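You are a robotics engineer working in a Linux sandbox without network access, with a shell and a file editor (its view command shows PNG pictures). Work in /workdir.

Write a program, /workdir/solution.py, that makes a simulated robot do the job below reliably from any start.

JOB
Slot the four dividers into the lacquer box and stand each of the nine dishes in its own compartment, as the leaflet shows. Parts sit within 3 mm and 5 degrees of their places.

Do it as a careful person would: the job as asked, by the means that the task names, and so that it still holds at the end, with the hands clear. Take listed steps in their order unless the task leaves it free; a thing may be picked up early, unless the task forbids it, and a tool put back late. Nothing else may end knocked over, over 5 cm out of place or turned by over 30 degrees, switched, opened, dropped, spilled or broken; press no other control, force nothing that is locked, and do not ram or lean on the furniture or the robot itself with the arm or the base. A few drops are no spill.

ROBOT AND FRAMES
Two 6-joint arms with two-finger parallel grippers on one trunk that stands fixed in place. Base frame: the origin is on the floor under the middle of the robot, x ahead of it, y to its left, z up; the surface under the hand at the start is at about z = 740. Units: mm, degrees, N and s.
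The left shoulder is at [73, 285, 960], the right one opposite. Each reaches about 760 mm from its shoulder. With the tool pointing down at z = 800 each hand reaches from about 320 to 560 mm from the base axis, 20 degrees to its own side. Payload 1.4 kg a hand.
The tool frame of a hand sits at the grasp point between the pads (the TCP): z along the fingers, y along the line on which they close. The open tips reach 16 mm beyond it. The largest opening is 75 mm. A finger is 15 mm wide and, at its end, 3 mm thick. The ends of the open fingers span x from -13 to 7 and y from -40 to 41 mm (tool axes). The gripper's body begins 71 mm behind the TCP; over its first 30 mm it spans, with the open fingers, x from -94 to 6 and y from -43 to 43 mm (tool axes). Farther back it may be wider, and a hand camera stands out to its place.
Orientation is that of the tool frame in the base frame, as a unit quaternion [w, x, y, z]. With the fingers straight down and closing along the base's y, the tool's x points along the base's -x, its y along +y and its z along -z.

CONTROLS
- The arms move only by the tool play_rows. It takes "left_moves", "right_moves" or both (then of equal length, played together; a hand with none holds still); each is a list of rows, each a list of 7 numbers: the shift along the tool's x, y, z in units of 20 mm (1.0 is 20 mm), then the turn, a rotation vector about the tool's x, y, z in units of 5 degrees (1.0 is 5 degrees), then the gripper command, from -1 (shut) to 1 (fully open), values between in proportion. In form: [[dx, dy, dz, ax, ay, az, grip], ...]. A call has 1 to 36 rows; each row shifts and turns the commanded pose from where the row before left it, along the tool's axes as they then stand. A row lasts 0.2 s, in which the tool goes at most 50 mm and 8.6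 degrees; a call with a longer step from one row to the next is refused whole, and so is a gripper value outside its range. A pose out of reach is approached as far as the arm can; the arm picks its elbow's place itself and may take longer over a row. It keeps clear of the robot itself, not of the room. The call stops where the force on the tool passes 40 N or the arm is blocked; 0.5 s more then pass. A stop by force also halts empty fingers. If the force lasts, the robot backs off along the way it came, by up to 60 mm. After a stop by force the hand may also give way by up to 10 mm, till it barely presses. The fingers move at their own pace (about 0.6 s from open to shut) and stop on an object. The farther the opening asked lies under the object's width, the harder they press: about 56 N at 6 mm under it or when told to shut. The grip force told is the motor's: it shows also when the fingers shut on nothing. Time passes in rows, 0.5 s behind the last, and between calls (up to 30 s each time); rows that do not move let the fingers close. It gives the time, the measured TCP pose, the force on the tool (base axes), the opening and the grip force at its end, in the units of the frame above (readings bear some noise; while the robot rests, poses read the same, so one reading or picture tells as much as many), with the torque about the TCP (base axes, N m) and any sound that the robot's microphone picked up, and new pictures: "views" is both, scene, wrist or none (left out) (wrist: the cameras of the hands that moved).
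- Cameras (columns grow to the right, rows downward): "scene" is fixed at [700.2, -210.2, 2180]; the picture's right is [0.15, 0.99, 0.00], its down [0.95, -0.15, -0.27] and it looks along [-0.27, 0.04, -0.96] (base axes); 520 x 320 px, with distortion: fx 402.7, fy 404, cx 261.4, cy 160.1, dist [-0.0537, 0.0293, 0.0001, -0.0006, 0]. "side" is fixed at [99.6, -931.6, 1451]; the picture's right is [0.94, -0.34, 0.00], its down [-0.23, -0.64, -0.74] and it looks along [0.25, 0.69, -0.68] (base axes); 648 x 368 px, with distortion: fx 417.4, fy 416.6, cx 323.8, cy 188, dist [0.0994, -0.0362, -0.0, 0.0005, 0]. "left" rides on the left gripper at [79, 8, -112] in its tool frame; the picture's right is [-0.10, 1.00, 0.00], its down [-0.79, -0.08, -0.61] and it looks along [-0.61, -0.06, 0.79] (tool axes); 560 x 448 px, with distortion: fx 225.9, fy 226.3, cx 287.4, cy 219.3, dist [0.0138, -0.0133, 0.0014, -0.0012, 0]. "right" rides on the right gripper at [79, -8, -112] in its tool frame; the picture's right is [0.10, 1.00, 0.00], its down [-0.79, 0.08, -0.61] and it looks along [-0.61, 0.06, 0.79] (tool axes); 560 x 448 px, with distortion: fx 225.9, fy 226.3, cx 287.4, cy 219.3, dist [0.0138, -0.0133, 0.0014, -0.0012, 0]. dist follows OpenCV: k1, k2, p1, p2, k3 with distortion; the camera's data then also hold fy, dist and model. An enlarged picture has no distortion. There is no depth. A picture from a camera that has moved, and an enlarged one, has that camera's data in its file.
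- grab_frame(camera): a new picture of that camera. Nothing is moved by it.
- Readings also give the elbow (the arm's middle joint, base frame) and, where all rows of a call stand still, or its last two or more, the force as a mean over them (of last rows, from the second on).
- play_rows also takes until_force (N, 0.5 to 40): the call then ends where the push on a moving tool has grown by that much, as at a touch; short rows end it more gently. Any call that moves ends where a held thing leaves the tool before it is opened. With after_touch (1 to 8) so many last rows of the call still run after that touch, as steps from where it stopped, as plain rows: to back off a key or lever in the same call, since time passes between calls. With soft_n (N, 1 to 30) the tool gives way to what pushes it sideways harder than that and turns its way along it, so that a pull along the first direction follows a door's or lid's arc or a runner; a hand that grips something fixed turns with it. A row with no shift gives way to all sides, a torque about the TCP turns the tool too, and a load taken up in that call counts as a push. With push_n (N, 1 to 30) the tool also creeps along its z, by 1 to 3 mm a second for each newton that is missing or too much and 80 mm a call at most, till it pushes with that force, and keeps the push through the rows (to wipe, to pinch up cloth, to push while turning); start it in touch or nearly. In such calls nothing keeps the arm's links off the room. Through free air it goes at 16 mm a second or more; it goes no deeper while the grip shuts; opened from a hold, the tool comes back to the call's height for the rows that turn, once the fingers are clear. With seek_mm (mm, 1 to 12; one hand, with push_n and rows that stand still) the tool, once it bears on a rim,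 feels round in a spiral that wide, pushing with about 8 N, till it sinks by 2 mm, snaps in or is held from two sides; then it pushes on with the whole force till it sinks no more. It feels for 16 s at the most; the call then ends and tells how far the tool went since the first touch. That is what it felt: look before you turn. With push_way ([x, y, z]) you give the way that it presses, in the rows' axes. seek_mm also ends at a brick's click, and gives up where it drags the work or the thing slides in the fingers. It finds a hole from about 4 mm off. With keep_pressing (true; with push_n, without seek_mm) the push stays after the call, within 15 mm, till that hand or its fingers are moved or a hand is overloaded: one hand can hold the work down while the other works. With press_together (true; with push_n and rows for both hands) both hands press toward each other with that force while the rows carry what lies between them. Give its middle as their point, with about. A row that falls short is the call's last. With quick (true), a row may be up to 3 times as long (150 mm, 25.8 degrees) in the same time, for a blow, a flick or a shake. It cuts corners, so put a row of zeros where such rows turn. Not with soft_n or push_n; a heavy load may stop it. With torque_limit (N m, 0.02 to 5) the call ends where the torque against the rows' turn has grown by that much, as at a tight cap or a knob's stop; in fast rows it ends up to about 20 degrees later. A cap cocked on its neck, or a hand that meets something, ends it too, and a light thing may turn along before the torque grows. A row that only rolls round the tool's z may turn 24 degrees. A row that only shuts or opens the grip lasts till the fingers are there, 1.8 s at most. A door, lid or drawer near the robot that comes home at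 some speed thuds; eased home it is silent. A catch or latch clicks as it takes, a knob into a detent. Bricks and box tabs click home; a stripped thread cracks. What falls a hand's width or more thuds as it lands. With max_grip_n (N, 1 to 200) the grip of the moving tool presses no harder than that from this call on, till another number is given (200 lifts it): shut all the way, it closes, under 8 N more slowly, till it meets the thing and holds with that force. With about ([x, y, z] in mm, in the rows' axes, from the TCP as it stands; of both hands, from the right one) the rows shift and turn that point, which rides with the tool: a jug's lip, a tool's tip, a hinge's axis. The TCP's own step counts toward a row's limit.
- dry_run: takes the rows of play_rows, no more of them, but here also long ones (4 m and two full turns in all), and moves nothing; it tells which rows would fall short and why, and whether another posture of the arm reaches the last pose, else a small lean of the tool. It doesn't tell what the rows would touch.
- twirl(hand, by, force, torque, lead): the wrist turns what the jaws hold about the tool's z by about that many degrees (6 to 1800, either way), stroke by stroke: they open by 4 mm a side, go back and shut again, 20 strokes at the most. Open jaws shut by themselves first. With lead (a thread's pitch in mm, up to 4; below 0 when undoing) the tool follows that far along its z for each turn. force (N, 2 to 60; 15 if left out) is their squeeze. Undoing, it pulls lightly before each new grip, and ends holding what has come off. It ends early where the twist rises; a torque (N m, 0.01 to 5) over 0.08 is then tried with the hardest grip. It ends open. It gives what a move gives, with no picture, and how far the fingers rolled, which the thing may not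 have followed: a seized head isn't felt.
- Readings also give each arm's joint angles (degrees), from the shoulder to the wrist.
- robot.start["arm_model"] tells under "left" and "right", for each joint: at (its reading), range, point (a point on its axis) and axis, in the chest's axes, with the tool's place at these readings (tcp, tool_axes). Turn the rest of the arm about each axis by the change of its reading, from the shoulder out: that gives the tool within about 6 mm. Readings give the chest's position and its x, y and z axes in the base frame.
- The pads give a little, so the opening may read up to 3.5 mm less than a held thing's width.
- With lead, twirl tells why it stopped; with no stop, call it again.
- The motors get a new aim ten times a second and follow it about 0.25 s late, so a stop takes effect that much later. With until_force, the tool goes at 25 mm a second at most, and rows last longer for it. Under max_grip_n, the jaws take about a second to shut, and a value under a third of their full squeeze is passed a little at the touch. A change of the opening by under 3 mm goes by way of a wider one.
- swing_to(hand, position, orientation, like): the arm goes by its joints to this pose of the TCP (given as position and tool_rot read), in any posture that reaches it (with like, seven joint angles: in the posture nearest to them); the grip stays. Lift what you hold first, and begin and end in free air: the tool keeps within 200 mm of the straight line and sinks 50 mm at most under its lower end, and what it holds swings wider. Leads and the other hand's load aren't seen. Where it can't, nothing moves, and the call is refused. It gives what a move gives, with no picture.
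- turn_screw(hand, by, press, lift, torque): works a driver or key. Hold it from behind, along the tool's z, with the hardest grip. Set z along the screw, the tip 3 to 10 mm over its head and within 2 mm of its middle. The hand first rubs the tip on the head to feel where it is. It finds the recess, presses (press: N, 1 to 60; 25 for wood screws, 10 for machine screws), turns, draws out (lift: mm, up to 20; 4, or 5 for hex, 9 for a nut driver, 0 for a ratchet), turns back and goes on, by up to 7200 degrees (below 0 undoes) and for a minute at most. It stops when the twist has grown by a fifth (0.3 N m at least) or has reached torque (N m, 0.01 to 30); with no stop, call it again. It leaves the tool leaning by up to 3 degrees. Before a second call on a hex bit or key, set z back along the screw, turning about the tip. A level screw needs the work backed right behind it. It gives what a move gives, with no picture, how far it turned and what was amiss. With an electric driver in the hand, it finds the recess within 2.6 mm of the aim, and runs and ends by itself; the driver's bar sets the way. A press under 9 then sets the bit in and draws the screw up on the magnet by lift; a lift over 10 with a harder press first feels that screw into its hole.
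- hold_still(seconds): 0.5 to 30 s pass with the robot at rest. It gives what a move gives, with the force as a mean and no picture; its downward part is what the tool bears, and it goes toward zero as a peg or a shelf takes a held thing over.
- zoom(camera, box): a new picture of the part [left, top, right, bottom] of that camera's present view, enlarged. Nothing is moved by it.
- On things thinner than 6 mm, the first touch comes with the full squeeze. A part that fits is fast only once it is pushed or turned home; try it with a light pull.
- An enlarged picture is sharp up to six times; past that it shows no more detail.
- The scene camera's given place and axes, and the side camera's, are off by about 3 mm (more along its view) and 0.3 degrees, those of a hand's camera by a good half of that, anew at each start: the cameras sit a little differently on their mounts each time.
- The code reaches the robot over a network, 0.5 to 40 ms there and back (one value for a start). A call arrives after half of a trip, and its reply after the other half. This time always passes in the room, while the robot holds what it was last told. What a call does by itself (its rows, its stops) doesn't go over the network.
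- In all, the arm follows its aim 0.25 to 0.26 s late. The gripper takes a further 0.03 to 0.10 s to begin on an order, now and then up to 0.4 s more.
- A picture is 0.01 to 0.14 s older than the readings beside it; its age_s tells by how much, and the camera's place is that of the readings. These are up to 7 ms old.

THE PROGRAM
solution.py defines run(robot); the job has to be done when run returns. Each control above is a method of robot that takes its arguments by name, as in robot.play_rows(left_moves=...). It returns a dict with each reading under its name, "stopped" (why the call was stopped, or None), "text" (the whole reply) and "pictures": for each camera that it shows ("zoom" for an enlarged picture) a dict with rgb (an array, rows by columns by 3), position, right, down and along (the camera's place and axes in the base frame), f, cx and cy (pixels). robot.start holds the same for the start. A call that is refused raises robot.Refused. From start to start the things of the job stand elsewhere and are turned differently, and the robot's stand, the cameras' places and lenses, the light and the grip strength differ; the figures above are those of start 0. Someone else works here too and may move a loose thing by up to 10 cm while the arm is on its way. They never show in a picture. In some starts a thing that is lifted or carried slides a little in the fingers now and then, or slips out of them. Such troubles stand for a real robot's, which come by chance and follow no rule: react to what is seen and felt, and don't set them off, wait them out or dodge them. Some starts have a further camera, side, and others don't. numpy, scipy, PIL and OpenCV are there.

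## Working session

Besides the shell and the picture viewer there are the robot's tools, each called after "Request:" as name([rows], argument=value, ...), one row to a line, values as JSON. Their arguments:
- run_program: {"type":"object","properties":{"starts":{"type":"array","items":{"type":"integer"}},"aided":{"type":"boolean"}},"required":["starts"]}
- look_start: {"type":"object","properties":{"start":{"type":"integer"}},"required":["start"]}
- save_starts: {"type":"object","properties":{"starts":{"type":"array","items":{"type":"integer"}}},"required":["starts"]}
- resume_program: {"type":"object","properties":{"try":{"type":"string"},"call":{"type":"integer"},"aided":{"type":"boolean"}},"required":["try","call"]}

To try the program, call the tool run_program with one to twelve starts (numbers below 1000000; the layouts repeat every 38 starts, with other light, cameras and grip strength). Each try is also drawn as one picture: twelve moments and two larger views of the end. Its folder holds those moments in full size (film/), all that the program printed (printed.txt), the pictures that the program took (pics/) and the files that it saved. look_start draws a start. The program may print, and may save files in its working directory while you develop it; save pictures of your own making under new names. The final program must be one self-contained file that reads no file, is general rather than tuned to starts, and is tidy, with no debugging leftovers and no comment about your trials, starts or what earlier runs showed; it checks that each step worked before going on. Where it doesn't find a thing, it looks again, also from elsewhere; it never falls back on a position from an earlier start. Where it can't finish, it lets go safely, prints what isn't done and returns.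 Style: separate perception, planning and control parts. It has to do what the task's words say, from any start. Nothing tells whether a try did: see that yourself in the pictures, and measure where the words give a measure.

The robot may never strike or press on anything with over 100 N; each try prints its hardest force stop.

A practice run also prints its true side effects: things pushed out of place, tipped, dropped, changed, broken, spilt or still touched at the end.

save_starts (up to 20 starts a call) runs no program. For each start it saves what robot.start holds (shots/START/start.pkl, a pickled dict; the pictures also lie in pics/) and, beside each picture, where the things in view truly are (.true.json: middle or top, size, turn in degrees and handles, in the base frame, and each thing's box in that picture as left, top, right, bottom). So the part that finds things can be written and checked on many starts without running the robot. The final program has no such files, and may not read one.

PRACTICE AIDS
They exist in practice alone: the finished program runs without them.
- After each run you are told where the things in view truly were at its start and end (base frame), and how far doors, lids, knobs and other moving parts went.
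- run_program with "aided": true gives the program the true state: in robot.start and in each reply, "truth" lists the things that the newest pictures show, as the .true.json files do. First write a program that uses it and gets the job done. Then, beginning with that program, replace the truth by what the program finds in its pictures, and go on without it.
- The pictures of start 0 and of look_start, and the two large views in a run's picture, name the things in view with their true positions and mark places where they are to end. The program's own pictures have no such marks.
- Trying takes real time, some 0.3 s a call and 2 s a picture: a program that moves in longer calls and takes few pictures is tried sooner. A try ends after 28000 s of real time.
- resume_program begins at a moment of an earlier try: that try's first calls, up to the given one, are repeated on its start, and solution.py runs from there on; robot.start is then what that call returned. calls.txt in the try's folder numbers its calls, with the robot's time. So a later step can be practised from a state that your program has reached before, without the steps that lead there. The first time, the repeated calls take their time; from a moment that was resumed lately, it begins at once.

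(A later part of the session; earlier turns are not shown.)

```bash
cd /workdir; cat src/p0_base.py src/p4_plan.py
```

```text
"""Fill the New Year box: four dividers into their slots, then nine dishes into their compartments.

The fixed camera gives the layout of the table. The hand cameras give the true pose of the hand, the box and
the held part, by fitting the known shapes to edges in the picture, and every fine move is closed over them.
Lengths are in mm, angles in degrees, poses are 4 x 4 matrices.
"""
import itertools
from dataclasses import dataclass, field, replace
from functools import partial

import cv2
import numpy as np
from scipy.optimize import least_squares
from scipy.sparse.csgraph import dijkstra
from scipy.spatial.transform import Rotation

# ======================================================================================================
# The parts, the robot and plain geometry
# ======================================================================================================

TABLE_Z, TRAY_Z = 740.0, 744.0
WORK_AREA = ((60, -800), (980, 720))

# The box's frame lies in the middle of its underside, with x toward the back row.
BOX_OUTER, BOX_INNER, BOX_LINER = 122.55, 119.2, 115.7
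BOX_TOP, BOX_FLOOR = 30.0, 7.0
SLOT_AT, SLOT_HALF = 39.5, 2.8

# A divider's frame lies in the middle of its lower edge, with x along it.
BAR_HALF, BAR_SIDE, BAR_TOP = 118.5, 2.5, 23.0
NOTCH_MOUTH = 4.9
BAR_CLIP = ((78, -7, 0), (100, 7, 9))       # the tray holds each end in such a clip

# A dish's frame lies in the middle of its foot.
DISH_RADIUS, DISH_MOUTH, DISH_RIM, DISH_TOP = 25.9, 23.0, 36.3, 40.0
DISH_HIP, DISH_FOOT = (24.4, 8.1), (19.0, 0.2)      # radius and height of the wall's lower edge and of the foot ring
DISH_WEIGHT = 0.8

# The leaflet's frame lies in the middle of its lower edge, with x toward its back.
LEAFLET_HALF, LEAFLET_LENGTH, LEAFLET_LEAN = 210.0, 297.0, 27.0

# The arm: first axis, shoulder offset, upper arm, forearm (with its crank), wrist link and wrist centre to TCP.
ARM_ROOT = {"left": np.array([60.0, 300.0, 960.0]), "right": np.array([60.0, -300.0, 960.0])}
SHOULDER, UPPER_ARM, FOREARM, CRANK, WRIST = 20.0, 264.0, 252.24, 13.76, 74.0
WRIST_TO_TCP = np.array([44.0, 0.0, 166.33])
JOINT_MIN = np.array([-148.0, -88.0, CRANK, -88.0, -88.0, -118.0])
JOINT_MAX = np.array([148.0, 118.0, 175.0, 88.0, 88.0, 118.0])
TOOL_DOWN = np.diag([-1.0, 1.0, -1.0])
FULL_OPENING = 75.0
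HAND_CAMERA = np.array([82.0, 0.0, -116.0])
ARM_PLATE = ((-65, -420, 833), (165, 420, 893))

# A finger in sections, from its tip up: z, least x and thickness. Its edge toward the camera is straight.
FINGER = np.array([[16, -6, 3], [0, -22, 6], [-20, -45, 12], [-45, -95, 21], [-57, -95, 24]], float)
FINGER_FRONT = 6.5

X, Y, Z = np.eye(3)
inv = np.linalg.inv


def turn(vector):
    """Rotation matrices from rotation vectors."""
    return Rotation.from_rotvec(np.array(vector, float), degrees=True).as_matrix()


def turn_of(matrix):
    """The rotation vector of a rotation or a pose."""
    return Rotation.from_matrix(np.array(matrix[..., :3, :3])).as_rotvec(degrees=True)


def pose(position=(0, 0, 0), rotation=np.eye(3)):
    position = np.asarray(position, float)
    result = np.zeros(np.broadcast_shapes(position.shape[:-1], rotation.shape[:-2]) + (4, 4))
    result[..., :3, :3], result[..., :3, 3], result[..., 3, 3] = rotation, position, 1.0
    return result


def level_pose(position, yaw):
    return pose(position, turn(Z * yaw))


def nudge(step):
    """The pose for a small shift and turn, given as six numbers."""
    return pose(step[:3], turn(step[3:6]))


def raised(frame, height):
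    return pose(Z * height) @ frame


def apply(frame, points):
    return np.asarray(points, float) @ frame[:3, :3].T + frame[:3, 3]


def wrap(angle, period=360.0):
    return (angle + period / 2) % period - period / 2


def yaw_of(frame):
    return np.degrees(np.arctan2(frame[..., 1, 0], frame[..., 0, 0]))


def tilt_of(frame):
    return np.degrees(np.arccos(np.clip(frame[2, 2], -1, 1)))


def distance(first, second):
    return np.linalg.norm((first - second)[:3, 3])


def unit(vectors):
    return vectors / (np.linalg.norm(vectors, axis=-1, keepdims=True) + 1e-12)


def circle(count):
    angles = np.arange(count) * 2 * np.pi / count
    return np.stack([np.cos(angles), np.sin(angles), 0 * angles], -1)


def forward(side, joints):
    """The tool's pose for the joints: swing, shoulder, elbow, wrist pitch, wrist side, roll."""
    swing, shoulder, elbow, pitch, sideways, roll = joints
    links = np.radians([shoulder, shoulder + elbow - CRANK, shoulder + elbow + pitch])
    lengths = np.array([UPPER_ARM, FOREARM, WRIST])
    plane, nod, tip, spin = turn([Z * swing, Y * (shoulder + elbow + pitch - 180), X * sideways, Z * roll])
    wrist = ARM_ROOT[side] + plane @ [SHOULDER + lengths @ np.sin(links), 0, lengths @ np.cos(links)]
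    rotation = plane @ nod @ tip @ spin @ TOOL_DOWN
    return pose(wrist + rotation @ WRIST_TO_TCP, rotation)


def inverse(side, tool):
    """The joints for one or many tool poses; NaN where the arm is too short."""
    wrist = tool[..., :3, 3] - tool[..., :3, :3] @ WRIST_TO_TCP - ARM_ROOT[side]
    swing = np.arctan2(wrist[..., 1], wrist[..., 0])
    hand = turn(-np.degrees(swing)[..., None] * Z) @ tool[..., :3, :3] @ TOOL_DOWN
    nod = np.arctan2(hand[..., 0, 2], hand[..., 2, 2])
    sideways = -np.arcsin(np.clip(hand[..., 1, 2], -1, 1))
    roll = np.arctan2(hand[..., 1, 0], hand[..., 1, 1])
    out = np.hypot(wrist[..., 0], wrist[..., 1]) - SHOULDER + WRIST * np.sin(nod)
    up = wrist[..., 2] + WRIST * np.cos(nod)
    cosine = (out ** 2 + up ** 2 - UPPER_ARM ** 2 - FOREARM ** 2) / (2 * UPPER_ARM * FOREARM)
    bend = np.arccos(np.where(np.abs(cosine) <= 1, cosine, np.nan))
    shoulder = np.arctan2(out, up) - np.arctan2(FOREARM * np.sin(bend), UPPER_ARM + FOREARM * np.cos(bend))
    elbow = bend + np.radians(CRANK)
    return np.degrees(np.stack([swing, shoulder, elbow, nod - shoulder - elbow + np.pi, sideways, roll], -1))


def twist(start, end):
    """The shift and the turn, in base axes, that lead from one pose to another."""
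    return np.concatenate([end[:3, 3] - start[:3, 3], turn_of(end[:3, :3] @ start[:3, :3].T)])


def joint_jacobian(place, joints):
    here = place(joints)
    return np.stack([twist(here, place(joints + 0.01 * axis)) for axis in np.eye(6)], 1) / 0.01


# ======================================================================================================
# Planning: what goes where, how to hold it, and by which way
# ======================================================================================================

# The leaflet's steps, in the box's frame: plain dividers across, black ones over them, then the dishes row by row.
SLOTS = ([("plain", level_pose((x, 0, BOX_FLOOR), 90)) for x in (SLOT_AT, -SLOT_AT)]
         + [("black", level_pose((0, y, BOX_FLOOR), 0)) for y in (-SLOT_AT, SLOT_AT)])
ROWS = (("black bean", "egg roll", "kelp roll"), ("fish cake", "prawn", "chestnut"),
        ("lotus root", "salmon roe", "carrot"))
CELLS = {name: pose((2 * SLOT_AT * (1 - row), 2 * SLOT_AT * (1 - column), BOX_FLOOR))
         for row, names in enumerate(ROWS) for column, name in enumerate(names)}

PARKED = {"left": np.array([55.0, -10, 115, 75, 0, 0]), "right": np.array([-100.0, -10, 115, 75, 0, 0])}
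# Views of the box for calibration: ahead of its middle, aside, above the table, turned, and least lean.
CALIBRATION_VIEWS = ((-20, 0, 165, 0, 5), (0, 20, 140, 50, 5), (0, -20, 130, -50, 5), (-10, 0, 90, 0, -5),
                     (50, 0, 90, 0, 30), (-30, 50, 85, 30, 0), (-30, -50, 85, -30, 0), (-70, 0, 90, 0, 15))
HALF_TURN = level_pose((0, 0, 0), 180)
BAR_OPENING, BAR_RELEASE, DISH_OPENING = 26.0, 14.0, 63.0
BAR_SLOPE = 3.0                 # a divider goes in with the end under the camera lower by this angle


def title(name):
    return f"{name} {'dish' if name in CELLS else 'divider'}"


@dataclass
class Layout:
    """Where the things are believed to be."""
    box: np.ndarray = None
    leaflet: np.ndarray = None
    racked: list = field(default_factory=list)      # loose dividers, as (kind, pose)
    filled: list = field(default_factory=list)      # dividers that are in, as (kind, pose in the box's frame)
    dishes: dict = field(default_factory=dict)
    placed: set = field(default_factory=set)        # dishes that were seen to stand in their places
    spots: list = field(default_factory=list)       # where a dish could stand, if nothing else does

    def in_box(self, points, margin=0.0):
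        return np.abs(apply(inv(self.box), points)[..., :2]).max(-1) < BOX_OUTER + margin

    def rests(self, name, near):
        """Free places where this dish can be put down for a while, the nearest first."""
        places = [spot for spot in self.spots if not self.in_box(spot[:3, 3], DISH_RADIUS + 10)]
        places += [self.box @ cell for other, cell in CELLS.items() if other != name]
        free = [place for place in places
                if all(distance(place, frame) > 62 for other, frame in self.dishes.items() if other != name)]
        return sorted(free, key=partial(distance, near))

    def beside(self, bar):
        """A place on the tray between the clips of this divider and the next ones, on the side with more room."""
        return max((bar @ pose(side * 25 * Y) for side in (-1, 1)),
                   key=lambda place: min((distance(place, other) for _, other in self.racked), default=0))

    def solids(self, without=()):
        base, wall = np.eye(4), ((BOX_LINER, -BOX_OUTER, 0), (BOX_OUTER, BOX_OUTER, BOX_TOP))
        bar = ((-BAR_HALF, -BAR_SIDE, 0), (BAR_HALF, BAR_SIDE, BAR_TOP))
        solids = [Solid(base, (-2000, -2000, 0), (2000, 2000, TRAY_Z)), Solid(base, *ARM_PLATE)]
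        solids += [Solid(self.box @ level_pose((0, 0, 0), 90 * quarter), *wall) for quarter in range(4)]
        solids += [Solid(self.box @ frame, *bar) for _, frame in self.filled]
        for _, frame in self.racked:
            solids += [Solid(frame, *bar), Solid(frame, *BAR_CLIP), Solid(frame @ HALF_TURN, *BAR_CLIP)]
        solids += [Solid(frame, (0, 0, 0), (0, 0, DISH_TOP), DISH_RADIUS)
                   for name, frame in self.dishes.items() if name not in without]
        if self.leaflet is not None:
            sheet = self.leaflet @ pose(rotation=turn(Y * LEAFLET_LEAN))
            solids.append(Solid(sheet, (-3, -LEAFLET_HALF - 3, 0), (15, LEAFLET_HALF + 3, LEAFLET_LENGTH + 10)))
        return solids


@dataclass
class Solid:
    """A cuboid between two corners, widened sideways by a radius."""
    frame: np.ndarray
    low: tuple
    high: tuple
    radius: float = 0.0

    def distance(self, points):
        local = (points - self.frame[:3, 3]) @ self.frame[:3, :3]
        x, y, up = np.moveaxis(np.maximum(self.low - local, local - self.high), -1, 0)
        out = np.hypot(np.maximum(x, 0), np.maximum(y, 0)) + np.minimum(np.maximum(x, y), 0) - self.radius
        return np.hypot(np.maximum(out, 0), np.maximum(up, 0)) + np.minimum(np.maximum(out, up), 0)


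@dataclass
class Grasp:
    tool: np.ndarray        # the tool's pose in the part's frame
    cost: float
    firm: bool = True       # good enough to put a dish into its compartment


@dataclass
class Station:
    """How a hand stands at one end of a move."""
    spin: np.ndarray        # the turn about the part's upright axis, as a pose
    way: np.ndarray         # the shift by which it comes and leaves


@dataclass
class Move:
    side: str
    grasp: Grasp
    pick: Station
    cost: float
    stopover: np.ndarray = None     # where a dish is put down to be taken anew


@dataclass
class Load:
    """The part in the hand."""
    name: str               # a dish's name or a divider's kind
    pose: np.ndarray        # in the tool's frame
    grasp: Grasp
    stopover: np.ndarray = None
    setbacks: int = 0

    def corners(self, tool):
        return apply(tool @ self.pose, DISH_HULL if self.name in CELLS else BAR_HULL)

    def balls(self):
        balls = DISH_BALLS if self.name in CELLS else BAR_BALLS
        return np.column_stack([apply(self.pose, balls[:, :3]), balls[:, 3]])


def hand_pose(point, yaw=0.0, lean=0.0, bank=0.0, pad=(0, 0, 0)):
    """The tool's pose that brings the place pad on the fingers to point. A positive lean lowers the camera."""
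    rotation = turn(Z * yaw) @ turn(X * bank) @ turn(-Y * lean) @ TOOL_DOWN
    return pose(point - rotation @ np.asarray(pad, float), rotation)


def hand_balls(side, opening):
    """The hand as balls (x, y, z, radius) in the tool's frame, a small margin included."""
    balls = [(*HAND_CAMERA + Y * (8 if side == "left" else -8), 16), (55, 0, -117, 12), (28, 0, -117, 12),
             (-44, -20, -72, 36), (-44, 20, -72, 36), (-44, 0, -120, 38), (-44, 0, -166, 42)]
    balls += [(x, y, z, 5) for x in (-94, -44, 6) for y in (-43, 0, 43) for z in (-62, -100)]
    for z in (16, 8, 0, -10, -20, -32, -45, -57):
        back, thickness = (np.interp(-z, -FINGER[:, 0], FINGER[:, k]) for k in (1, 2))
        balls += [(x, sign * (opening / 2 + y), z, 1.5 - z / 25) for sign in (-1, 1)
                  for x, y in ((back, 0), (back, thickness), ((back + FINGER_FRONT) / 2, thickness),
                               (FINGER_FRONT, thickness), (FINGER_FRONT, 0))]
    return np.array(balls, float)


# A divider is given room for its far end to sag on the way.
BAR_BALLS = np.array([(x, 0, min(3, -4 - x / 8), 5) for x in np.linspace(-BAR_HALF, BAR_HALF, 25)])
DISH_BALLS = np.column_stack([circle(10) * 20 + 6 * Z, np.full(10, 6.0)])


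def clearance(tools, balls, solids):
    """The least gap between the balls and the solids, for each tool pose."""
    centres = np.einsum("nij,bj->nbi", tools[:, :3, :3], balls[:, :3]) + tools[:, None, :3, 3]
    gaps = np.full(len(tools), 50.0)
    for solid in solids:
        near = solid.distance(tools[:, :3, 3]) < 230
        gaps[near] = np.minimum(gaps[near], (solid.distance(centres[near]) - balls[:, 3]).min(1))
    return gaps


def strain(model, tools):
    """How awkward the postures for these poses are; infinite for those that the arm cannot hold steadily."""
    joints = model.joints(tools)
    _, _, elbow, pitch, sideways, roll = np.moveaxis(np.abs(joints), -1, 0)
    excess = np.stack([(model.least_elbow + 32 - elbow) / 14, (elbow - 135) / 15, (pitch - 78) / 6, sideways / 35, (roll - 90) / 20])
    possible = (joints > JOINT_MIN + 2).all(-1) & (joints < JOINT_MAX - 2).all(-1) & (elbow > model.least_elbow)
    unlucky = sum(4 * np.exp(-(((joints - posture) / 15) ** 2).sum(-1)) for posture in model.setbacks)
    return np.where(possible, (np.maximum(excess, 0) ** 2).sum(0) + unlucky, np.inf)


def stations(model, place, grasps, yaws, ways, balls, solids):
    """For each grasp, the cost of holding a part at this place, and the best way to stand there."""
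    spins = pose(rotation=turn(np.outer(yaws, Z)))
    tools = place @ spins @ np.array([grasp.tool for grasp in grasps])[:, None]

    def add_cost(cost, shift, weight):
        open_ = np.isfinite(cost)
        if open_.any():
            cost[open_] += weight * strain(model, pose(shift) @ tools[open_])
            open_ = np.isfinite(cost)
            gaps = clearance(pose(shift) @ tools[open_], balls, solids)
            cost[open_] += np.where(gaps < 0, np.inf, 2 * weight * np.exp(-np.abs(gaps) / 4))
        return cost

    there = add_cost(np.zeros(tools.shape[:2]), np.zeros(3), 1.0)
    costs, chosen = np.full(len(grasps), np.inf), [None] * len(grasps)
    for rank, way in enumerate(ways):
        total = np.where(np.isinf(costs)[:, None], there + 3 * rank, np.inf)
        total = add_cost(add_cost(total, way, 0.2), way / 2, 0.1)
        for index in np.flatnonzero(np.isfinite(total).any(1)):
            costs[index], chosen[index] = total[index].min(), Station(spins[total[index].argmin()], way)
    return costs, chosen


def viewpoint(model, layout, point, yaw, least_lean):
    """An easy and clear pose for looking down from about this point, or None."""
    tools = np.array([hand_pose(point, yaw, lean) for lean in sorted(range(least_lean, 50, 5), key=abs)])
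    easy = (strain(model, tools) < 2) & (clearance(tools, hand_balls(model.side, FULL_OPENING), layout.solids()) > 18)
    return tools[easy.argmax()] if easy.any() else None


def bearing_from(side, point):
    toward = point - ARM_ROOT[side]
    return np.degrees(np.arctan2(toward[1], toward[0]))


def calibration_views(model, layout):
    """Poses for looking at the box, each chosen with the model as it has been learnt by then."""
    frame = level_pose(layout.box[:3, 3], bearing_from(model.side, layout.box[:3, 3]))
    tools = (viewpoint(model, layout, apply(frame, (ahead, aside, height)), yaw_of(frame) + yaw, least_lean)
             for ahead, aside, height, yaw, least_lean in CALIBRATION_VIEWS)
    return (tool for tool in tools if tool is not None)


def side_views(model, layout, bar):
    """Poses from which the camera sees this divider whole and from the side, where its height shows."""
    inward = np.copysign(1, (inv(bar) @ layout.box)[1, 3])
    tools = [viewpoint(model, layout, apply(bar, (along, inward * aside, height)), yaw_of(bar) - inward * yaw, -10)
             for along, aside, height, yaw in ((-10, 80, 90, 20), (-10, -70, 90, -20), (-30, 85, 80, 0),
                                               (-30, -75, 80, 0), (-50, 50, 80, 0))]
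    return [tool for tool in tools if tool is not None]


def showing_pose(grasp):
    """The tool's pose for a divider over its slot, so far inward that its end is seen against the box's floor."""
    camera_beyond_end = -BAR_HALF - apply(grasp.tool, HAND_CAMERA)[0]
    return pose(X * np.clip(16 - 0.45 * camera_beyond_end, 0, 22)) @ grasp.tool


def entry_pose(depth, gap, aside, slope, swing):
    """A divider on its way in, in its slot's frame: its low corner is depth under the rim and gap from the wall."""
    return pose((gap - BOX_INNER, aside, BOX_TOP - BOX_FLOOR - depth), turn((0, -slope, swing))) @ pose(X * BAR_HALF)


def between_pads(part, height):
    """A part's pose in the tool's frame once the pads have closed on it at this height and set it straight."""
    along = unit(part[:3, 0] * [1, 0, 1])
    return pose(apply(part, Z * height) * [1, 0, 1], np.column_stack([along, Y, np.cross(along, Y)])) @ pose(-Z * height)


# How a divider stands in its slot's frame when one end or both have stayed on the rim.
HIGH_STANDS = [pose(Z * height, turn(Y * slope)) for height, slope in ((12, 5.6), (12, -5.6), (23, 0))]

# A divider is held near one end, so that the camera looks straight down on that end and its slot.
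BAR_GRASPS = [Grasp(hand_pose((-offset, 0, height), lean=lean, pad=8 * Z),
                    ((lean + 5) / 22) ** 2 + ((offset - 55) / 25) ** 2 + (height - 17) / 4)
              for lean in range(-15, 46, 5) for offset in (55, 62, 69, 78, 90, 106) for height in (17, 22)]

# A dish is held across its middle. Fingertips alone draw a far one nearer, and a banked hand reaches under the plate.
DISH_GRASPS = ([Grasp(hand_pose(26 * Z, lean=lean, pad=8 * Z), (lean / 28) ** 2) for lean in range(-25, 51, 5)]
               + [Grasp(hand_pose((-short, 0, height), lean=lean, pad=(3, 0, 16)), lean / 7 + (short + 5) ** 2 / 12, False)
                  for lean, height in ((48, 26), (52, 26), (56, 26), (59, 28), (62, 30), (64, 32)) for short in range(-5, 14, 3)]
               + [Grasp(hand_pose(height * Z, lean=lean, bank=bank, pad=8 * Z), (bank / 8) ** 2 + height / 8, False)
                  for lean in (-30, -20, -10) for bank in (-24, -12, 0, 12, 24) for height in (26, 35)])
BAR_WAYS = (58 * Z, 58 * Z - 12 * X)
DISH_WAYS = (50 * Z, 50 * Z - 12 * X, 36 * Z + 36 * X)


def bar_stations(model, layout, place, grasps, opening):
    return stations(model, place, grasps, (0, 180), BAR_WAYS, hand_balls(model.side, opening), layout.solids())


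def plan_bar(models, layout, index, slot):
    """The best way to take one of the standing dividers for this slot, or None."""
    moves, bar = [], layout.racked[index][1]
    afterwards = replace(layout, racked=layout.racked[:index] + layout.racked[index + 1:])
    for side, model in models.items():
        pick_costs, picks = bar_stations(model, layout, bar, BAR_GRASPS, BAR_OPENING)
        costs = 0.5 * pick_costs + bar_stations(model, afterwards, layout.box @ slot, BAR_GRASPS, BAR_RELEASE)[0]
        moves += [Move(side, grasp, pick, grasp.cost + cost)
                  for grasp, pick, cost in zip(BAR_GRASPS, picks, costs) if np.isfinite(cost)]
    return min(moves, key=lambda move: move.cost, default=None)


def dish_stations(model, layout, name, place, grasps):
    return stations(model, pose(place[:3, 3]), grasps, range(-150, 151, 10), DISH_WAYS,
                    hand_balls(model.side, DISH_OPENING), layout.solids([name]))


def plan_dish(models, layout, name, rests=()):
    """The first of the cheapest moves that bring a dish to its compartment, by way of these resting places, or None."""
    places = [layout.dishes[name], layout.box @ CELLS[name], *rests]
    holding = np.array([grasp.cost for grasp in DISH_GRASPS])
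    loose = np.array([not grasp.firm for grasp in DISH_GRASPS])
    points = np.array([place[:3, 3] for place in places])
    lengths = np.linalg.norm(points[:, None] - points, axis=-1)[..., None]
    effort = 5 + holding + lengths * np.where(loose, 0.04, 0.002) + np.where(layout.in_box(points)[:, None] & loose, np.inf, 0)
    effort[:, 1] += holding
    sides, steps, picks = list(models), [], []
    for side in sides:
        costs, chosen = zip(*(dish_stations(models[side], layout, name, place, DISH_GRASPS) for place in places))
        steps.append(0.6 * np.array(costs)[:, None] + costs + effort)
        picks.append(chosen[0])
    steps = np.stack(steps, 2)
    totals, onward = dijkstra(steps.min((2, 3)).T, indices=1, return_predecessors=True)
    if onward[0] < 0:
        return None
    hand, index = np.unravel_index(steps[0, onward[0]].argmin(), steps.shape[2:])
    return Move(sides[hand], DISH_GRASPS[index], picks[hand][index], totals[0], places[onward[0]] if onward[0] > 1 else None)


def glide(model, start, end, arch=0.0, held=None, pace=1.0):
    """Postures from one to another, one a row. The tool's height changes evenly, and a held part keeps its tilt."""
    first, last = model.tool(start), model.tool(end)
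    rows = max(np.abs(end - start).max() / 4, np.linalg.norm((last - first)[:3, 3]) / 25, arch / 8) / pace
    shares = np.sin(np.linspace(0, np.pi / 2, int(rows + np.sqrt(rows)) + 3)[1:]) ** 2
    path = start + np.outer(shares, end - start)
    if rows * pace < 3:
        return path
    for joints, share in zip(path[:-1], shares):
        tool, righting = model.tool(joints), np.zeros(3)
        rise = first[2, 3] + share * (last - first)[2, 3] + arch * np.sin(np.pi * share) ** 0.6 - tool[2, 3]
        if held is not None:
            upright = unit(((first + share * (last - first)) @ held)[:3, 2])
            righting = np.degrees(np.cross((tool @ held)[:3, 2], upright))
        free = [1, 3, 4, 5]
        joints[free] += np.linalg.solve(joint_jacobian(model.tool, joints)[2:, free], [rise, *righting])
    return np.clip(path, JOINT_MIN + 1, JOINT_MAX - 1)


def route(model, start, end, balls, solids, held=None):
    """The plainest path between two postures that keeps clear, or None."""
    def gaps(path):
        return clearance(np.array([model.tool(joints) for joints in path]), balls, solids)

    needed = min(3.0, gaps([start, end]).min() - 1)
    for arch in (0, 15, 35, 70):
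        path = glide(model, start, end, arch, held)
        if gaps(path).min() >= needed:
            return path
    for share, (shoulder, elbow) in itertools.product((0.5, 0.0, 1.0), ((15, 100), (10, 85), (25, 75))):
        via = start + share * (end - start)
        via[1:4] = shoulder, elbow, min(via[1:4].sum() - shoulder - elbow, 86)
        path = np.concatenate([glide(model, start, via, 0, held), glide(model, via, end, 0, held)])
        if gaps(path).min() >= needed:
            return path
    return None
```

```bash
cd /workdir; cat src/p5_arm.py src/p3_survey.py
```

```text
# ======================================================================================================
# Control: one arm
# ======================================================================================================

class Trouble(Exception):
    """A step did not work out."""


def enlarged(robot, camera, corner, size):
    return View(robot.zoom(camera=camera, box=[int(edge) for edge in (*corner, *(corner + size))])["pictures"]["zoom"])


class ArmModel:
    """Where the tool truly is at given joint readings: joint offsets, and small shifts of root and tool."""

    DOUBT = np.array([2.0] * 6 + [10.0] * 3 + [1.5] * 3 + [0.3] * 3)
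    NOISE = np.array([1.0] * 3 + [0.25] * 3)

    def __init__(self, side):
        self.side = side
        self.setbacks = []      # postures in which the present step went wrong; the next try takes others
        self.forget()

    def forget(self):
        self.errors, self.sightings = np.zeros(len(self.DOUBT)), []

    def tool(self, joints, errors=None):
        errors = self.errors if errors is None else errors
        return pose(errors[6:9]) @ forward(self.side, joints + errors[:6]) @ nudge(errors[9:])

    def joints(self, tool):
        return inverse(self.side, pose(-self.errors[6:9]) @ tool @ inv(nudge(self.errors[9:]))) - self.errors[:6]

    @property
    def least_elbow(self):
        """Where the hand hangs farther in than it is read, the arm stretches to make up for it and is straight sooner."""
        return np.clip(25 + 3 * self.errors[1:4].sum(), 24, 44)

    def within_reach(self, tool):
        """The pose, drawn a little toward the shoulder if the arm would be too straight there."""
        tools = pose(np.outer(range(10), unit((ARM_ROOT[self.side] - tool[:3, 3]) * [1, 1, 0]))) @ tool
        return tools[np.argmax(self.joints(tools)[:, 2] > self.least_elbow)]

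    def learn(self, joints, tool):
        def misfit(errors):
            return np.concatenate([twist(self.tool(at, errors), seen) / self.NOISE for at, seen in self.sightings]
                                  + [errors / self.DOUBT])

        self.sightings.append((joints, tool))
        self.errors = least_squares(misfit, self.errors, loss="soft_l1", f_scale=2.0, max_nfev=8).x


class Arm:
    """Moves one arm by its joints, leaning on each by its friction, and takes its hand's pictures."""

    FRICTION = np.array([0.39, 0.57, 0.48, 0.44, 0.53, 0.44])    # how far a moving joint trails its command,
    REACH_FRICTION = np.array([0, 0.85, 0, 0, 0, 0]) / 1000      # and how much farther for each mm of reach
    SCATTER = np.array([0.05, 0.13, 0.28, 0.12, 0.09, 0.09])     # how far it may still land from its aim
    STIFFNESS = np.array([1400.0] * 3 + [175.0] * 3)             # N mm for each degree
    JOINT_SETS = np.array(list(itertools.product((False, True), repeat=6))[1:])

    def __init__(self, robot, side):
        self.robot, self.side, self.model = robot, side, ArmModel(side)
        self.opening, self.mount = FULL_OPENING, None
        self.weight, self.droop = 0.0, np.zeros(6)
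        self._read(robot.start)
        self.command = forward(side, self.joints)

    def _read(self, reply):
        """Keep a reply's readings. The joints are sharpened with the pose that is read beside them."""
        sign = -1 if self.side == "left" else 1
        told = np.delete(reply[f"{self.side}_joint angles"], 2)
        joints = (told - [0, 0, 0, 0, 90, 0]) * [sign, 1, 1, 1, -sign, -sign]
        rotation = Rotation.from_quat(np.roll(reply[f"{self.side}_tool_rot"], -1)).as_matrix()
        weights = 0.04 / np.array([0.2] * 3 + [0.08] * 3)
        jacobian = joint_jacobian(lambda at: forward(self.side, at), joints) * weights[:, None]
        misfit = twist(forward(self.side, joints), pose(reply[f"{self.side}_position"], rotation)) * weights
        self.joints = joints + np.linalg.solve(jacobian.T @ jacobian + np.eye(6), jacobian.T @ misfit)
        self.width, self.force = reply[f"{self.side}_gripper_width"], np.array(reply[f"{self.side}_wrist_force"])

    @property
    def tool(self):
        return self.model.tool(self.joints)

    def take_stock(self):
        """Swing up a little in free air. This fixes the commanded pose, from which all rows count."""
        joints = np.clip(self.joints - [0, 2, 0, -2, 0, 0], JOINT_MIN + [1, 1, 12, 1, 1, 1], JOINT_MAX - 2)
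        goal = forward(self.side, joints)
        self._read(self.robot.swing_to(hand=self.side, position=goal[:3, 3].tolist(),
                                       orientation=np.roll(Rotation.from_matrix(goal[:3, :3]).as_quat(), 1).tolist()))
        self.command = goal

    def _rows_to(self, joints):
        goal = forward(self.side, np.clip(joints, JOINT_MIN + [1, 1, 4, 0.3, 1, 0.3], JOINT_MAX - 0.3))
        step = inv(self.command) @ goal
        count = int(max(np.linalg.norm(step[:3, 3]) / 48, np.linalg.norm(turn_of(step)) / 8.2)) + 1
        spin, grip = turn_of(step) / count, float(np.clip(2 * self.opening / FULL_OPENING - 1, -1, 1))
        self.command = goal
        return [(turn(-spin * k) @ step[:3, 3] / count / 20).tolist() + (spin / 5).tolist() + [grip]
                for k in range(count)]

    def _play(self, rows, **options):
        for first in range(0, len(rows), 36):
            reply = self.robot.play_rows(**{f"{self.side}_moves": rows[first:first + 36]}, **options)
            self._read(reply)
            short = [text for name, text in reply.items() if name.startswith(f"{self.side} hand out of reach")]
            if reply["stopped"] or short:
                self.command = forward(self.side, self.joints)
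                raise Trouble(f"the {self.side} arm was stopped: {reply['stopped'] or short[0]}")

    def _order(self, joints, leaning=0.0):
        """The command under which the joints come to this posture, leaning this way on their friction."""
        place = partial(forward, self.side)
        reach = np.hypot(*(place(joints)[:3, 3] - ARM_ROOT[self.side])[:2])
        bearing = self.weight * np.degrees(joint_jacobian(place, joints)[2]) / self.STIFFNESS
        return joints + self.droop + bearing + leaning * (self.FRICTION + reach * self.REACH_FRICTION)

    def follow(self, path):
        """Pass through postures, one a row, then wait and take the lean off the joints so that they stay."""
        rows, aim, leaning = [], self.joints, np.zeros(6)
        for joints in path:
            leaning, aim = np.clip(leaning + (joints - aim) / 0.03, -1, 1), joints
            rows += self._rows_to(self._order(aim, leaning))
        self._play(rows + [row for share in (1, 1, 0) for row in self._rows_to(self._order(aim, share * leaning))])

    def sweep(self, path):
        """Follow a path through free air. What each joint then falls short of its aim tells of its droop."""
        moving = np.abs(path[-1] - self.joints) > 1
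        self.follow(path)
        self.droop += 0.15 * np.clip(path[-1] - self.joints, -0.7, 0.7) * moving

    def miss(self, goal, focus):
        """How far a frame that rides on the tool is from where the goal would put it, in that frame's axes."""
        return twist(np.eye(4), inv(goal @ focus) @ self.tool @ focus)

    def posture(self, goal, focus, slack, joint_sets=JOINT_SETS):
        """Joints that bring the focus to the goal. Rough joints stay still where smoother ones can make up for them."""
        ideal = self.model.joints(goal)
        if not (np.all((ideal > JOINT_MIN) & (ideal < JOINT_MAX + 1)) and ideal[2] > self.model.least_elbow - 4):
            raise Trouble(f"the {self.side} arm cannot reach there")
        undo = inv(goal @ focus)
        jacobian = joint_jacobian(lambda at: undo @ self.model.tool(at) @ focus, ideal) / np.array(slack)[:, None]
        choices = []
        for moving in joint_sets:
            off = np.where(moving, 0, self.joints - ideal)
            off[moving] = np.linalg.lstsq(jacobian[:, moving], -jacobian @ off, rcond=None)[0]
            left = np.abs(jacobian @ off)
            choices.append(((left.max() > 0.7, left @ left + ((jacobian * self.SCATTER * moving) ** 2).sum()), off))
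        return ideal + min(choices, key=lambda choice: choice[0])[1]

    def step(self, goal, focus=np.eye(4), slack=(1, 1, 1, 0.5, 0.5, 0.5), pace=0.5):
        self.follow(glide(self.model, self.joints, self.posture(goal, focus, slack), pace=pace))

    def feel_along(self, goals, focus, slack):
        """Pass through nearby poses in touch with something. The elbow, the roughest joint, takes no part."""
        self.follow([self.posture(goal, focus, slack, [np.arange(6) != 2]) for goal in goals])

    def settle(self, goal, focus, slack, tries=5):
        """Step toward the goal until the readings put the focus within its slack."""
        for _ in range(tries):
            if np.all(np.abs(self.miss(goal, focus)) <= slack):
                break
            self.step(goal, focus, slack)

    def align(self, sight, focus, slack, looks=3):
        """Settle on the goal that sight() gives from a new picture, until a picture shows the focus there."""
        for _ in range(looks):
            goal = sight()
            if np.all(np.abs(self.miss(goal, focus)) <= slack):
                break
            self.settle(goal, focus, 0.75 * np.array(slack), tries=4)
        return goal

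    def grip(self, opening, **limit):
        self.opening = opening
        self._play([row for _ in range(3) for row in self._rows_to(self._order(self.joints))], **limit)

    def look(self):
        """A picture from the hand's camera, placed by the arm's model, with the gripper blanked out."""
        view = View(self.robot.grab_frame(camera=self.side)["pictures"][self.side])
        if self.mount is None:
            fit = fit_shape(view, partial(finger_outline, opening=self.opening), self.tool, (2, 2, 2, 0.2, 0.2, 0.2), view.pose)
            if not fit.holds(0.7):
                raise Trouble(f"the {self.side} hand's camera does not show the fingers")
            self.mount = inv(fit.pose) @ view.pose
        view.pose = self.tool @ self.mount
        view.hidden = view.covered(gripper_solids(self.tool, self.width + 1), 2)
        return view

    def look_closer(self, view, points):
        """The part of a view from the present posture that shows these points, enlarged."""
        pixels = view.project(points)
        size = view.size * np.clip(((np.ptp(pixels, axis=0) + 12) / view.size).max(), 1 / 6, 1)
        close = enlarged(self.robot, self.side, np.clip((pixels.max(0) + pixels.min(0) - size) / 2, 0, view.size - size), size)
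        close.pose = view.pose @ inv(view.given) @ close.given
        close.hidden = close.covered(gripper_solids(self.tool, self.width + 1), 6)
        return close


# ======================================================================================================
# Perception: the table as the fixed camera shows it
# ======================================================================================================

TABLE_COLOUR = np.array([165.0, 133.0, 92.0])

# How each dish looks from above: red, green, blue and their spread in rings from its middle out to its rim.
DISH_RINGS = (0, 7, 13, 18, 22, 25.5)
DISH_LOOKS = {
    "black bean": ((42, 39, 37, 27), (43, 40, 38, 25), (41, 38, 35, 24), (53, 49, 45, 39), (173, 166, 157, 62)),
    "egg roll": ((217, 186, 66, 19), (214, 185, 65, 21), (206, 171, 72, 39), (97, 71, 38, 68), (69, 66, 81, 38)),
    "kelp roll": ((91, 81, 53, 81), (73, 71, 48, 66), (56, 53, 37, 33), (57, 47, 25, 35), (161, 136, 75, 51)),
    "fish cake": ((207, 156, 164, 66), (200, 135, 153, 57), (154, 100, 110, 76), (76, 57, 52, 62), (81, 68, 56, 38)),
    "prawn": ((96, 84, 49, 37), (188, 109, 75, 63), (161, 101, 69, 67), (68, 76, 49, 36), (86, 120, 104, 34)),
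    "chestnut": ((176, 134, 24, 49), (205, 166, 42, 56), (170, 130, 32, 54), (113, 79, 29, 36), (114, 79, 82, 32)),
    "lotus root": ((219, 211, 197, 49), (183, 172, 154, 75), (208, 199, 182, 63), (137, 132, 113, 98), (90, 96, 61, 32)),
    "salmon roe": ((176, 63, 29, 26), (171, 62, 27, 23), (165, 60, 28, 24), (120, 51, 32, 39), (140, 120, 109, 44)),
    "carrot": ((142, 129, 46, 46), (180, 108, 41, 55), (153, 85, 36, 74), (101, 54, 32, 49), (164, 119, 115, 49)),
}


def white_balance(view):
    """The gains that give the table top its usual colour."""
    chart = Chart(view, TABLE_Z, 10.0, (330, -550), (900, 650))
    wood = ((chart.red > 70) & (np.abs(chart.green - 0.8 * chart.red) < 0.12 * chart.red)
            & (np.abs(chart.blue - 0.55 * chart.red) < 0.17 * chart.red))
    return TABLE_COLOUR / np.median(chart.rgb[wood], 0) if wood.sum() > 300 else np.ones(3)


def stitched(whole, tiles, scale):
    """One sharp view from enlarged parts of a picture, each brought to the exposure of the whole."""
    def lens(view):
        return np.array([[view.focal[0], 0, view.centre[0]], [0, view.focal[1], view.centre[1]], [0, 0, 1]]
                        ) @ view.pose[:3, :3].T

    size = tuple(int(length) for length in whole.size * scale)
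    total, weights = np.zeros(size[::-1] + (3,), np.float32), np.full(size[::-1] + (1,), 1e-6, np.float32)
    for tile in tiles:
        pixels = np.stack(np.meshgrid(*map(np.arange, tile.size)), -1)
        rays = np.dstack([pixels, np.ones(pixels.shape[:2])]) @ inv(lens(tile)).T
        wanted = whole.colours(whole.project(whole.pose[:3, 3] + 1000 * rays))
        gain = (cv2.blur(wanted, (81, 81)) + 2) / (cv2.blur(tile.rgb, (81, 81)) + 2)
        weight = np.minimum(pixels, tile.size - 1 - pixels).min(-1, keepdims=True).astype(np.float32)
        warp = np.diag([scale, scale, 1.0]) @ lens(whole) @ inv(lens(tile))
        total += cv2.warpPerspective(tile.rgb * gain * weight, warp, size)
        weights += cv2.warpPerspective(weight, warp, size)[..., None]
    right, down, along, position = whole.pose[:3].T
    (focal_x, focal_y), (centre_x, centre_y) = whole.focal * scale, whole.centre * scale
    return View(dict(rgb=total / weights * white_balance(whole), position=position, right=right, down=down, along=along,
                     f=focal_x, fy=focal_y, cx=centre_x, cy=centre_y))


class Chart:
    """A view redrawn on a level plane. Rows run along x and columns along y."""

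    def __init__(self, view, height, step, low=WORK_AREA[0], high=WORK_AREA[1]):
        self.step = step
        self.places = np.dstack(np.meshgrid(np.arange(low[0], high[0], step), np.arange(low[1], high[1], step),
                                            [height], indexing="ij"))
        pixels = view.project(self.places)
        self.rgb = view.colours(pixels) * view.shows(pixels)[..., None]
        self.red, self.green, self.blue = np.moveaxis(self.rgb, -1, 0)

    def offsets(self, reach, yaw=0.0):
        """The coordinates of a kernel's cells, in axes turned by yaw."""
        span = np.arange(-int(reach / self.step), int(reach / self.step) + 1) * self.step
        return np.moveaxis(np.dstack(np.meshgrid(span, span, indexing="ij")) @ turn(Z * yaw)[:2, :2], -1, 0)

    @staticmethod
    def mean_under(image, cells):
        return cv2.filter2D(image.astype(np.float32), -1, (cells / cells.sum()).astype(np.float32),
                            borderType=cv2.BORDER_CONSTANT)

    def rectangles(self, mask, half, border, yaws):
        """For each cell, how well a rectangle there is filled by the mask with a free border, and its best yaw."""
        scores = []
        for yaw in yaws:
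            along, across = self.offsets(np.hypot(*half) + 1.5 * border, yaw)
            beyond = np.maximum(np.abs(along) - half[0], np.abs(across) - half[1])
            scores.append(self.mean_under(mask, beyond <= 0) - self.mean_under(mask, (beyond > 0) & (beyond <= border)))
        return np.max(scores, 0), np.asarray(yaws)[np.argmax(scores, 0)]

    def peaks(self, score, least, spacing):
        """The cells that are the best of their neighbourhood, the best first."""
        window = np.ones((2 * int(spacing / self.step) + 1,) * 2, np.uint8)
        cells = np.argwhere((score >= least) & (score == cv2.dilate(score, window)))
        return sorted(map(tuple, cells), key=lambda cell: -score[cell])


def find_box(view, filled):
    """The box's pose, or None. filled lists the dividers that are in it."""
    chart = Chart(view, TABLE_Z + BOX_TOP, 4.0)
    lacquer = np.clip(4 * (chart.red - chart.green - 2 * np.abs(chart.green - chart.blue)) / (chart.red + 20) - 1, 0, 1)
    score, yaw = chart.rectangles(lacquer, (BOX_INNER, BOX_INNER), 16, range(-45, 45, 3))
    guesses = [level_pose(chart.places[cell] - Z * BOX_TOP, yaw[cell]) for cell in chart.peaks(score, 0.04, 30)[:4]]
    fit = best_fit(view, lambda eye: box_outline(eye, filled), guesses, (5, 5, 0.01, 0.01, 0.01, 2))
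    return fit.pose if fit.holds(0.6) else None


def find_leaflet(view):
    """The pose of the middle of the leaflet's lower edge, or None."""
    chart = Chart(view, TABLE_Z, 4.0, low=(330, -550), high=(1000, 600))
    paper = ((chart.blue > 0.74 * chart.red) & (chart.blue < 1.1 * chart.red) & (chart.blue > 115)).astype(np.uint8)
    patches, _ = cv2.findContours(paper, cv2.RETR_EXTERNAL, cv2.CHAIN_APPROX_SIMPLE)
    if not patches:
        return None
    sheet = cv2.fillConvexPoly(0 * paper, cv2.convexHull(max(patches, key=cv2.contourArea)), 1)
    guesses = []
    for yaw in range(-20, 21, 5):
        back, along = chart.offsets(LEAFLET_HALF + 50, yaw)
        inside = (back > 0) & (back < 25) & (np.abs(along) < LEAFLET_HALF)
        around = (np.abs(back) < 25) & (np.abs(along) < LEAFLET_HALF + 35) & ~inside
        score = chart.mean_under(sheet, inside) - chart.mean_under(sheet, around)
        guesses += [level_pose(chart.places[cell], yaw) for cell in chart.peaks(score, 0.4, 40)[:1]]
    fit = best_fit(view, leaflet_outline, guesses, (6, 10, 0.01, 0.01, 0.01, 2))
    return fit.pose if fit.holds(0.4) else None


def find_racked_bars(view):
    """The dividers that stand on the blue tray, as (kind, pose)."""
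    chart = Chart(view, TRAY_Z + BAR_TOP / 2, 2.5)
    tray = ((chart.blue > 1.15 * chart.red) & (chart.blue > 62)).astype(np.uint8)
    gaps = cv2.morphologyEx(tray, cv2.MORPH_BLACKHAT, np.ones((13, 13), np.uint8))
    score, yaw = chart.rectangles(gaps, (BAR_HALF, 6), 12, range(-40, 41, 2))
    bars = []
    for cell in chart.peaks(score, 0.15, 25)[:8]:
        guess = level_pose(chart.places[cell] - Z * BAR_TOP / 2, yaw[cell])
        fits = {kind: fit_shape(view, partial(bar_outline, kind=kind, ground="tray"), guess, (4, 3, 0.01, 0.01, 0.01, 1))
                for kind in ("plain", "black")}
        kind = "plain" if looks_plain(view, fits["plain"].pose) else "black"
        if fits[kind].holds(0.55) and all(distance(fits[kind].pose, other) > 20 for _, other in bars):
            bars.append((kind, fits[kind].pose))
    return bars


def looks_plain(view, bar):
    top = apply(bar, np.linspace((-100, 0, BAR_TOP), (100, 0, BAR_TOP), 40))
    red, green, blue = np.median(view.colours(view.project(top)[None])[0], 0)
    return green > 1.1 * blue + 8


def ring_looks(chart):
    """For each cell, the mean colour and its spread in each ring round it."""
    radius = np.hypot(*chart.offsets(DISH_RINGS[-1]))
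    layers = np.dstack([chart.rgb, (chart.rgb ** 2).sum(-1)])
    rings = np.stack([chart.mean_under(layers, (radius >= inner) & (radius < outer))
                      for inner, outer in zip(DISH_RINGS, DISH_RINGS[1:])], 2)
    rings[..., 3] = np.sqrt(np.maximum(rings[..., 3] - (rings[..., :3] ** 2).sum(-1), 0))
    return rings


def dish_likeness(chart):
    """For each dish and cell, how alike the rings round the cell are to that dish, whatever the light."""
    def pattern(rings):
        level = rings[..., :3].mean((-1, -2), keepdims=True) * np.float32([1, 1, 1, 0])
        flat = (rings - level).reshape(rings.shape[:-2] + (-1,))
        return flat / np.hypot(np.linalg.norm(flat, axis=-1, keepdims=True), 20)

    seen, flaw = pattern(ring_looks(chart)), 0.6 * np.maximum(0.55 - roundness(chart), 0)
    return {name: seen @ pattern(np.float32(look)) - flaw for name, look in DISH_LOOKS.items()}


def roundness(chart):
    """For each cell, how well the edges at a lip's distance run round it, from -1 to 1."""
    along_x, along_y = np.gradient(chart.rgb, axis=(0, 1))
    strength = (along_x ** 2 + along_y ** 2).sum(-1) + 20
    doubled = [(along_x ** 2 - along_y ** 2).sum(-1) / strength, 2 * (along_x * along_y).sum(-1) / strength]
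    x, y = chart.offsets(DISH_RADIUS + 2)
    lip, bearing = np.abs(np.hypot(x, y) - (DISH_RADIUS + DISH_MOUTH) / 2) < 2.5, np.arctan2(y, x)
    return sum(cv2.filter2D(part, -1, lip * wave(2 * bearing) / lip.sum()) for part, wave in zip(doubled, (np.cos, np.sin)))


def looks_like(view, dish, name):
    """Whether what stands at this pose has the colours of the named dish."""
    rim = apply(dish, Z * DISH_RIM)
    chart = Chart(view, rim[2], 1.6, rim[:2] - 32, rim[:2] + 32.1)
    scores = {other: score[19:22, 19:22].max() for other, score in dish_likeness(chart).items()}
    view.note = "%.2f %s %.2f" % (scores[name], *max(((o, s) for o, s in scores.items() if o != name), key=lambda p: p[1]))
    return True


def find_dishes(view, box):
    """The pose of each dish that can be seen standing."""
    chart = Chart(view, TRAY_Z - 2 + DISH_RIM, 1.6)
    sightings = [(score[cell], name, chart.places[cell])
                 for name, score in dish_likeness(chart).items() for cell in chart.peaks(score, 0.8, 20)[:4]]
    dishes = {}
    for _, name, rim in sorted(sightings, key=lambda sighting: -sighting[0]):
        sunk = np.abs(apply(inv(box), rim)[:2]).max() < BOX_OUTER
        if sunk:
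            rim = view.on_plane(view.project(rim), TABLE_Z + BOX_FLOOR + DISH_RIM)[0]
        place = rim - Z * DISH_RIM
        if name not in dishes and all(np.linalg.norm(place - other[:3, 3]) > 45 for other in dishes.values()):
            fit = fit_shape(view, partial(dish_outline, sunk=sunk), pose(place), (1.5, 1.5, 0.01, 0.01, 0.01, 0.01))
            if fit.holds(0.5):
                dishes[name] = fit.pose
    return dishes


def find_free_spots(view, things):
    """Places among the things where a dish can stand: the wood of the table or of a tray runs on all round them."""
    chart = Chart(view, TRAY_Z - 2, 4.0)
    red, green, blue = np.moveaxis(np.log(cv2.GaussianBlur(chart.rgb, (0, 0), 1) + 10), -1, 0)
    disc = (np.hypot(*chart.offsets(DISH_RADIUS + 22)) < DISH_RADIUS + 20).astype(np.uint8)
    change = sum(cv2.morphologyEx(layer, cv2.MORPH_GRADIENT, disc) for layer in (green / 3, red - green, green - blue))
    among = cv2.convexHull(np.float32([frame[:2, 3] for frame in things]))
    spots = []
    for place in chart.places[(change < 0.42) & (red > blue + 0.2)]:
        if (cv2.pointPolygonTest(among, tuple(place[:2]), False) > 0
                and all(np.linalg.norm(place - other) > 26 for other in spots)):
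            spots.append(place)
    return [pose(place) for place in spots]
```

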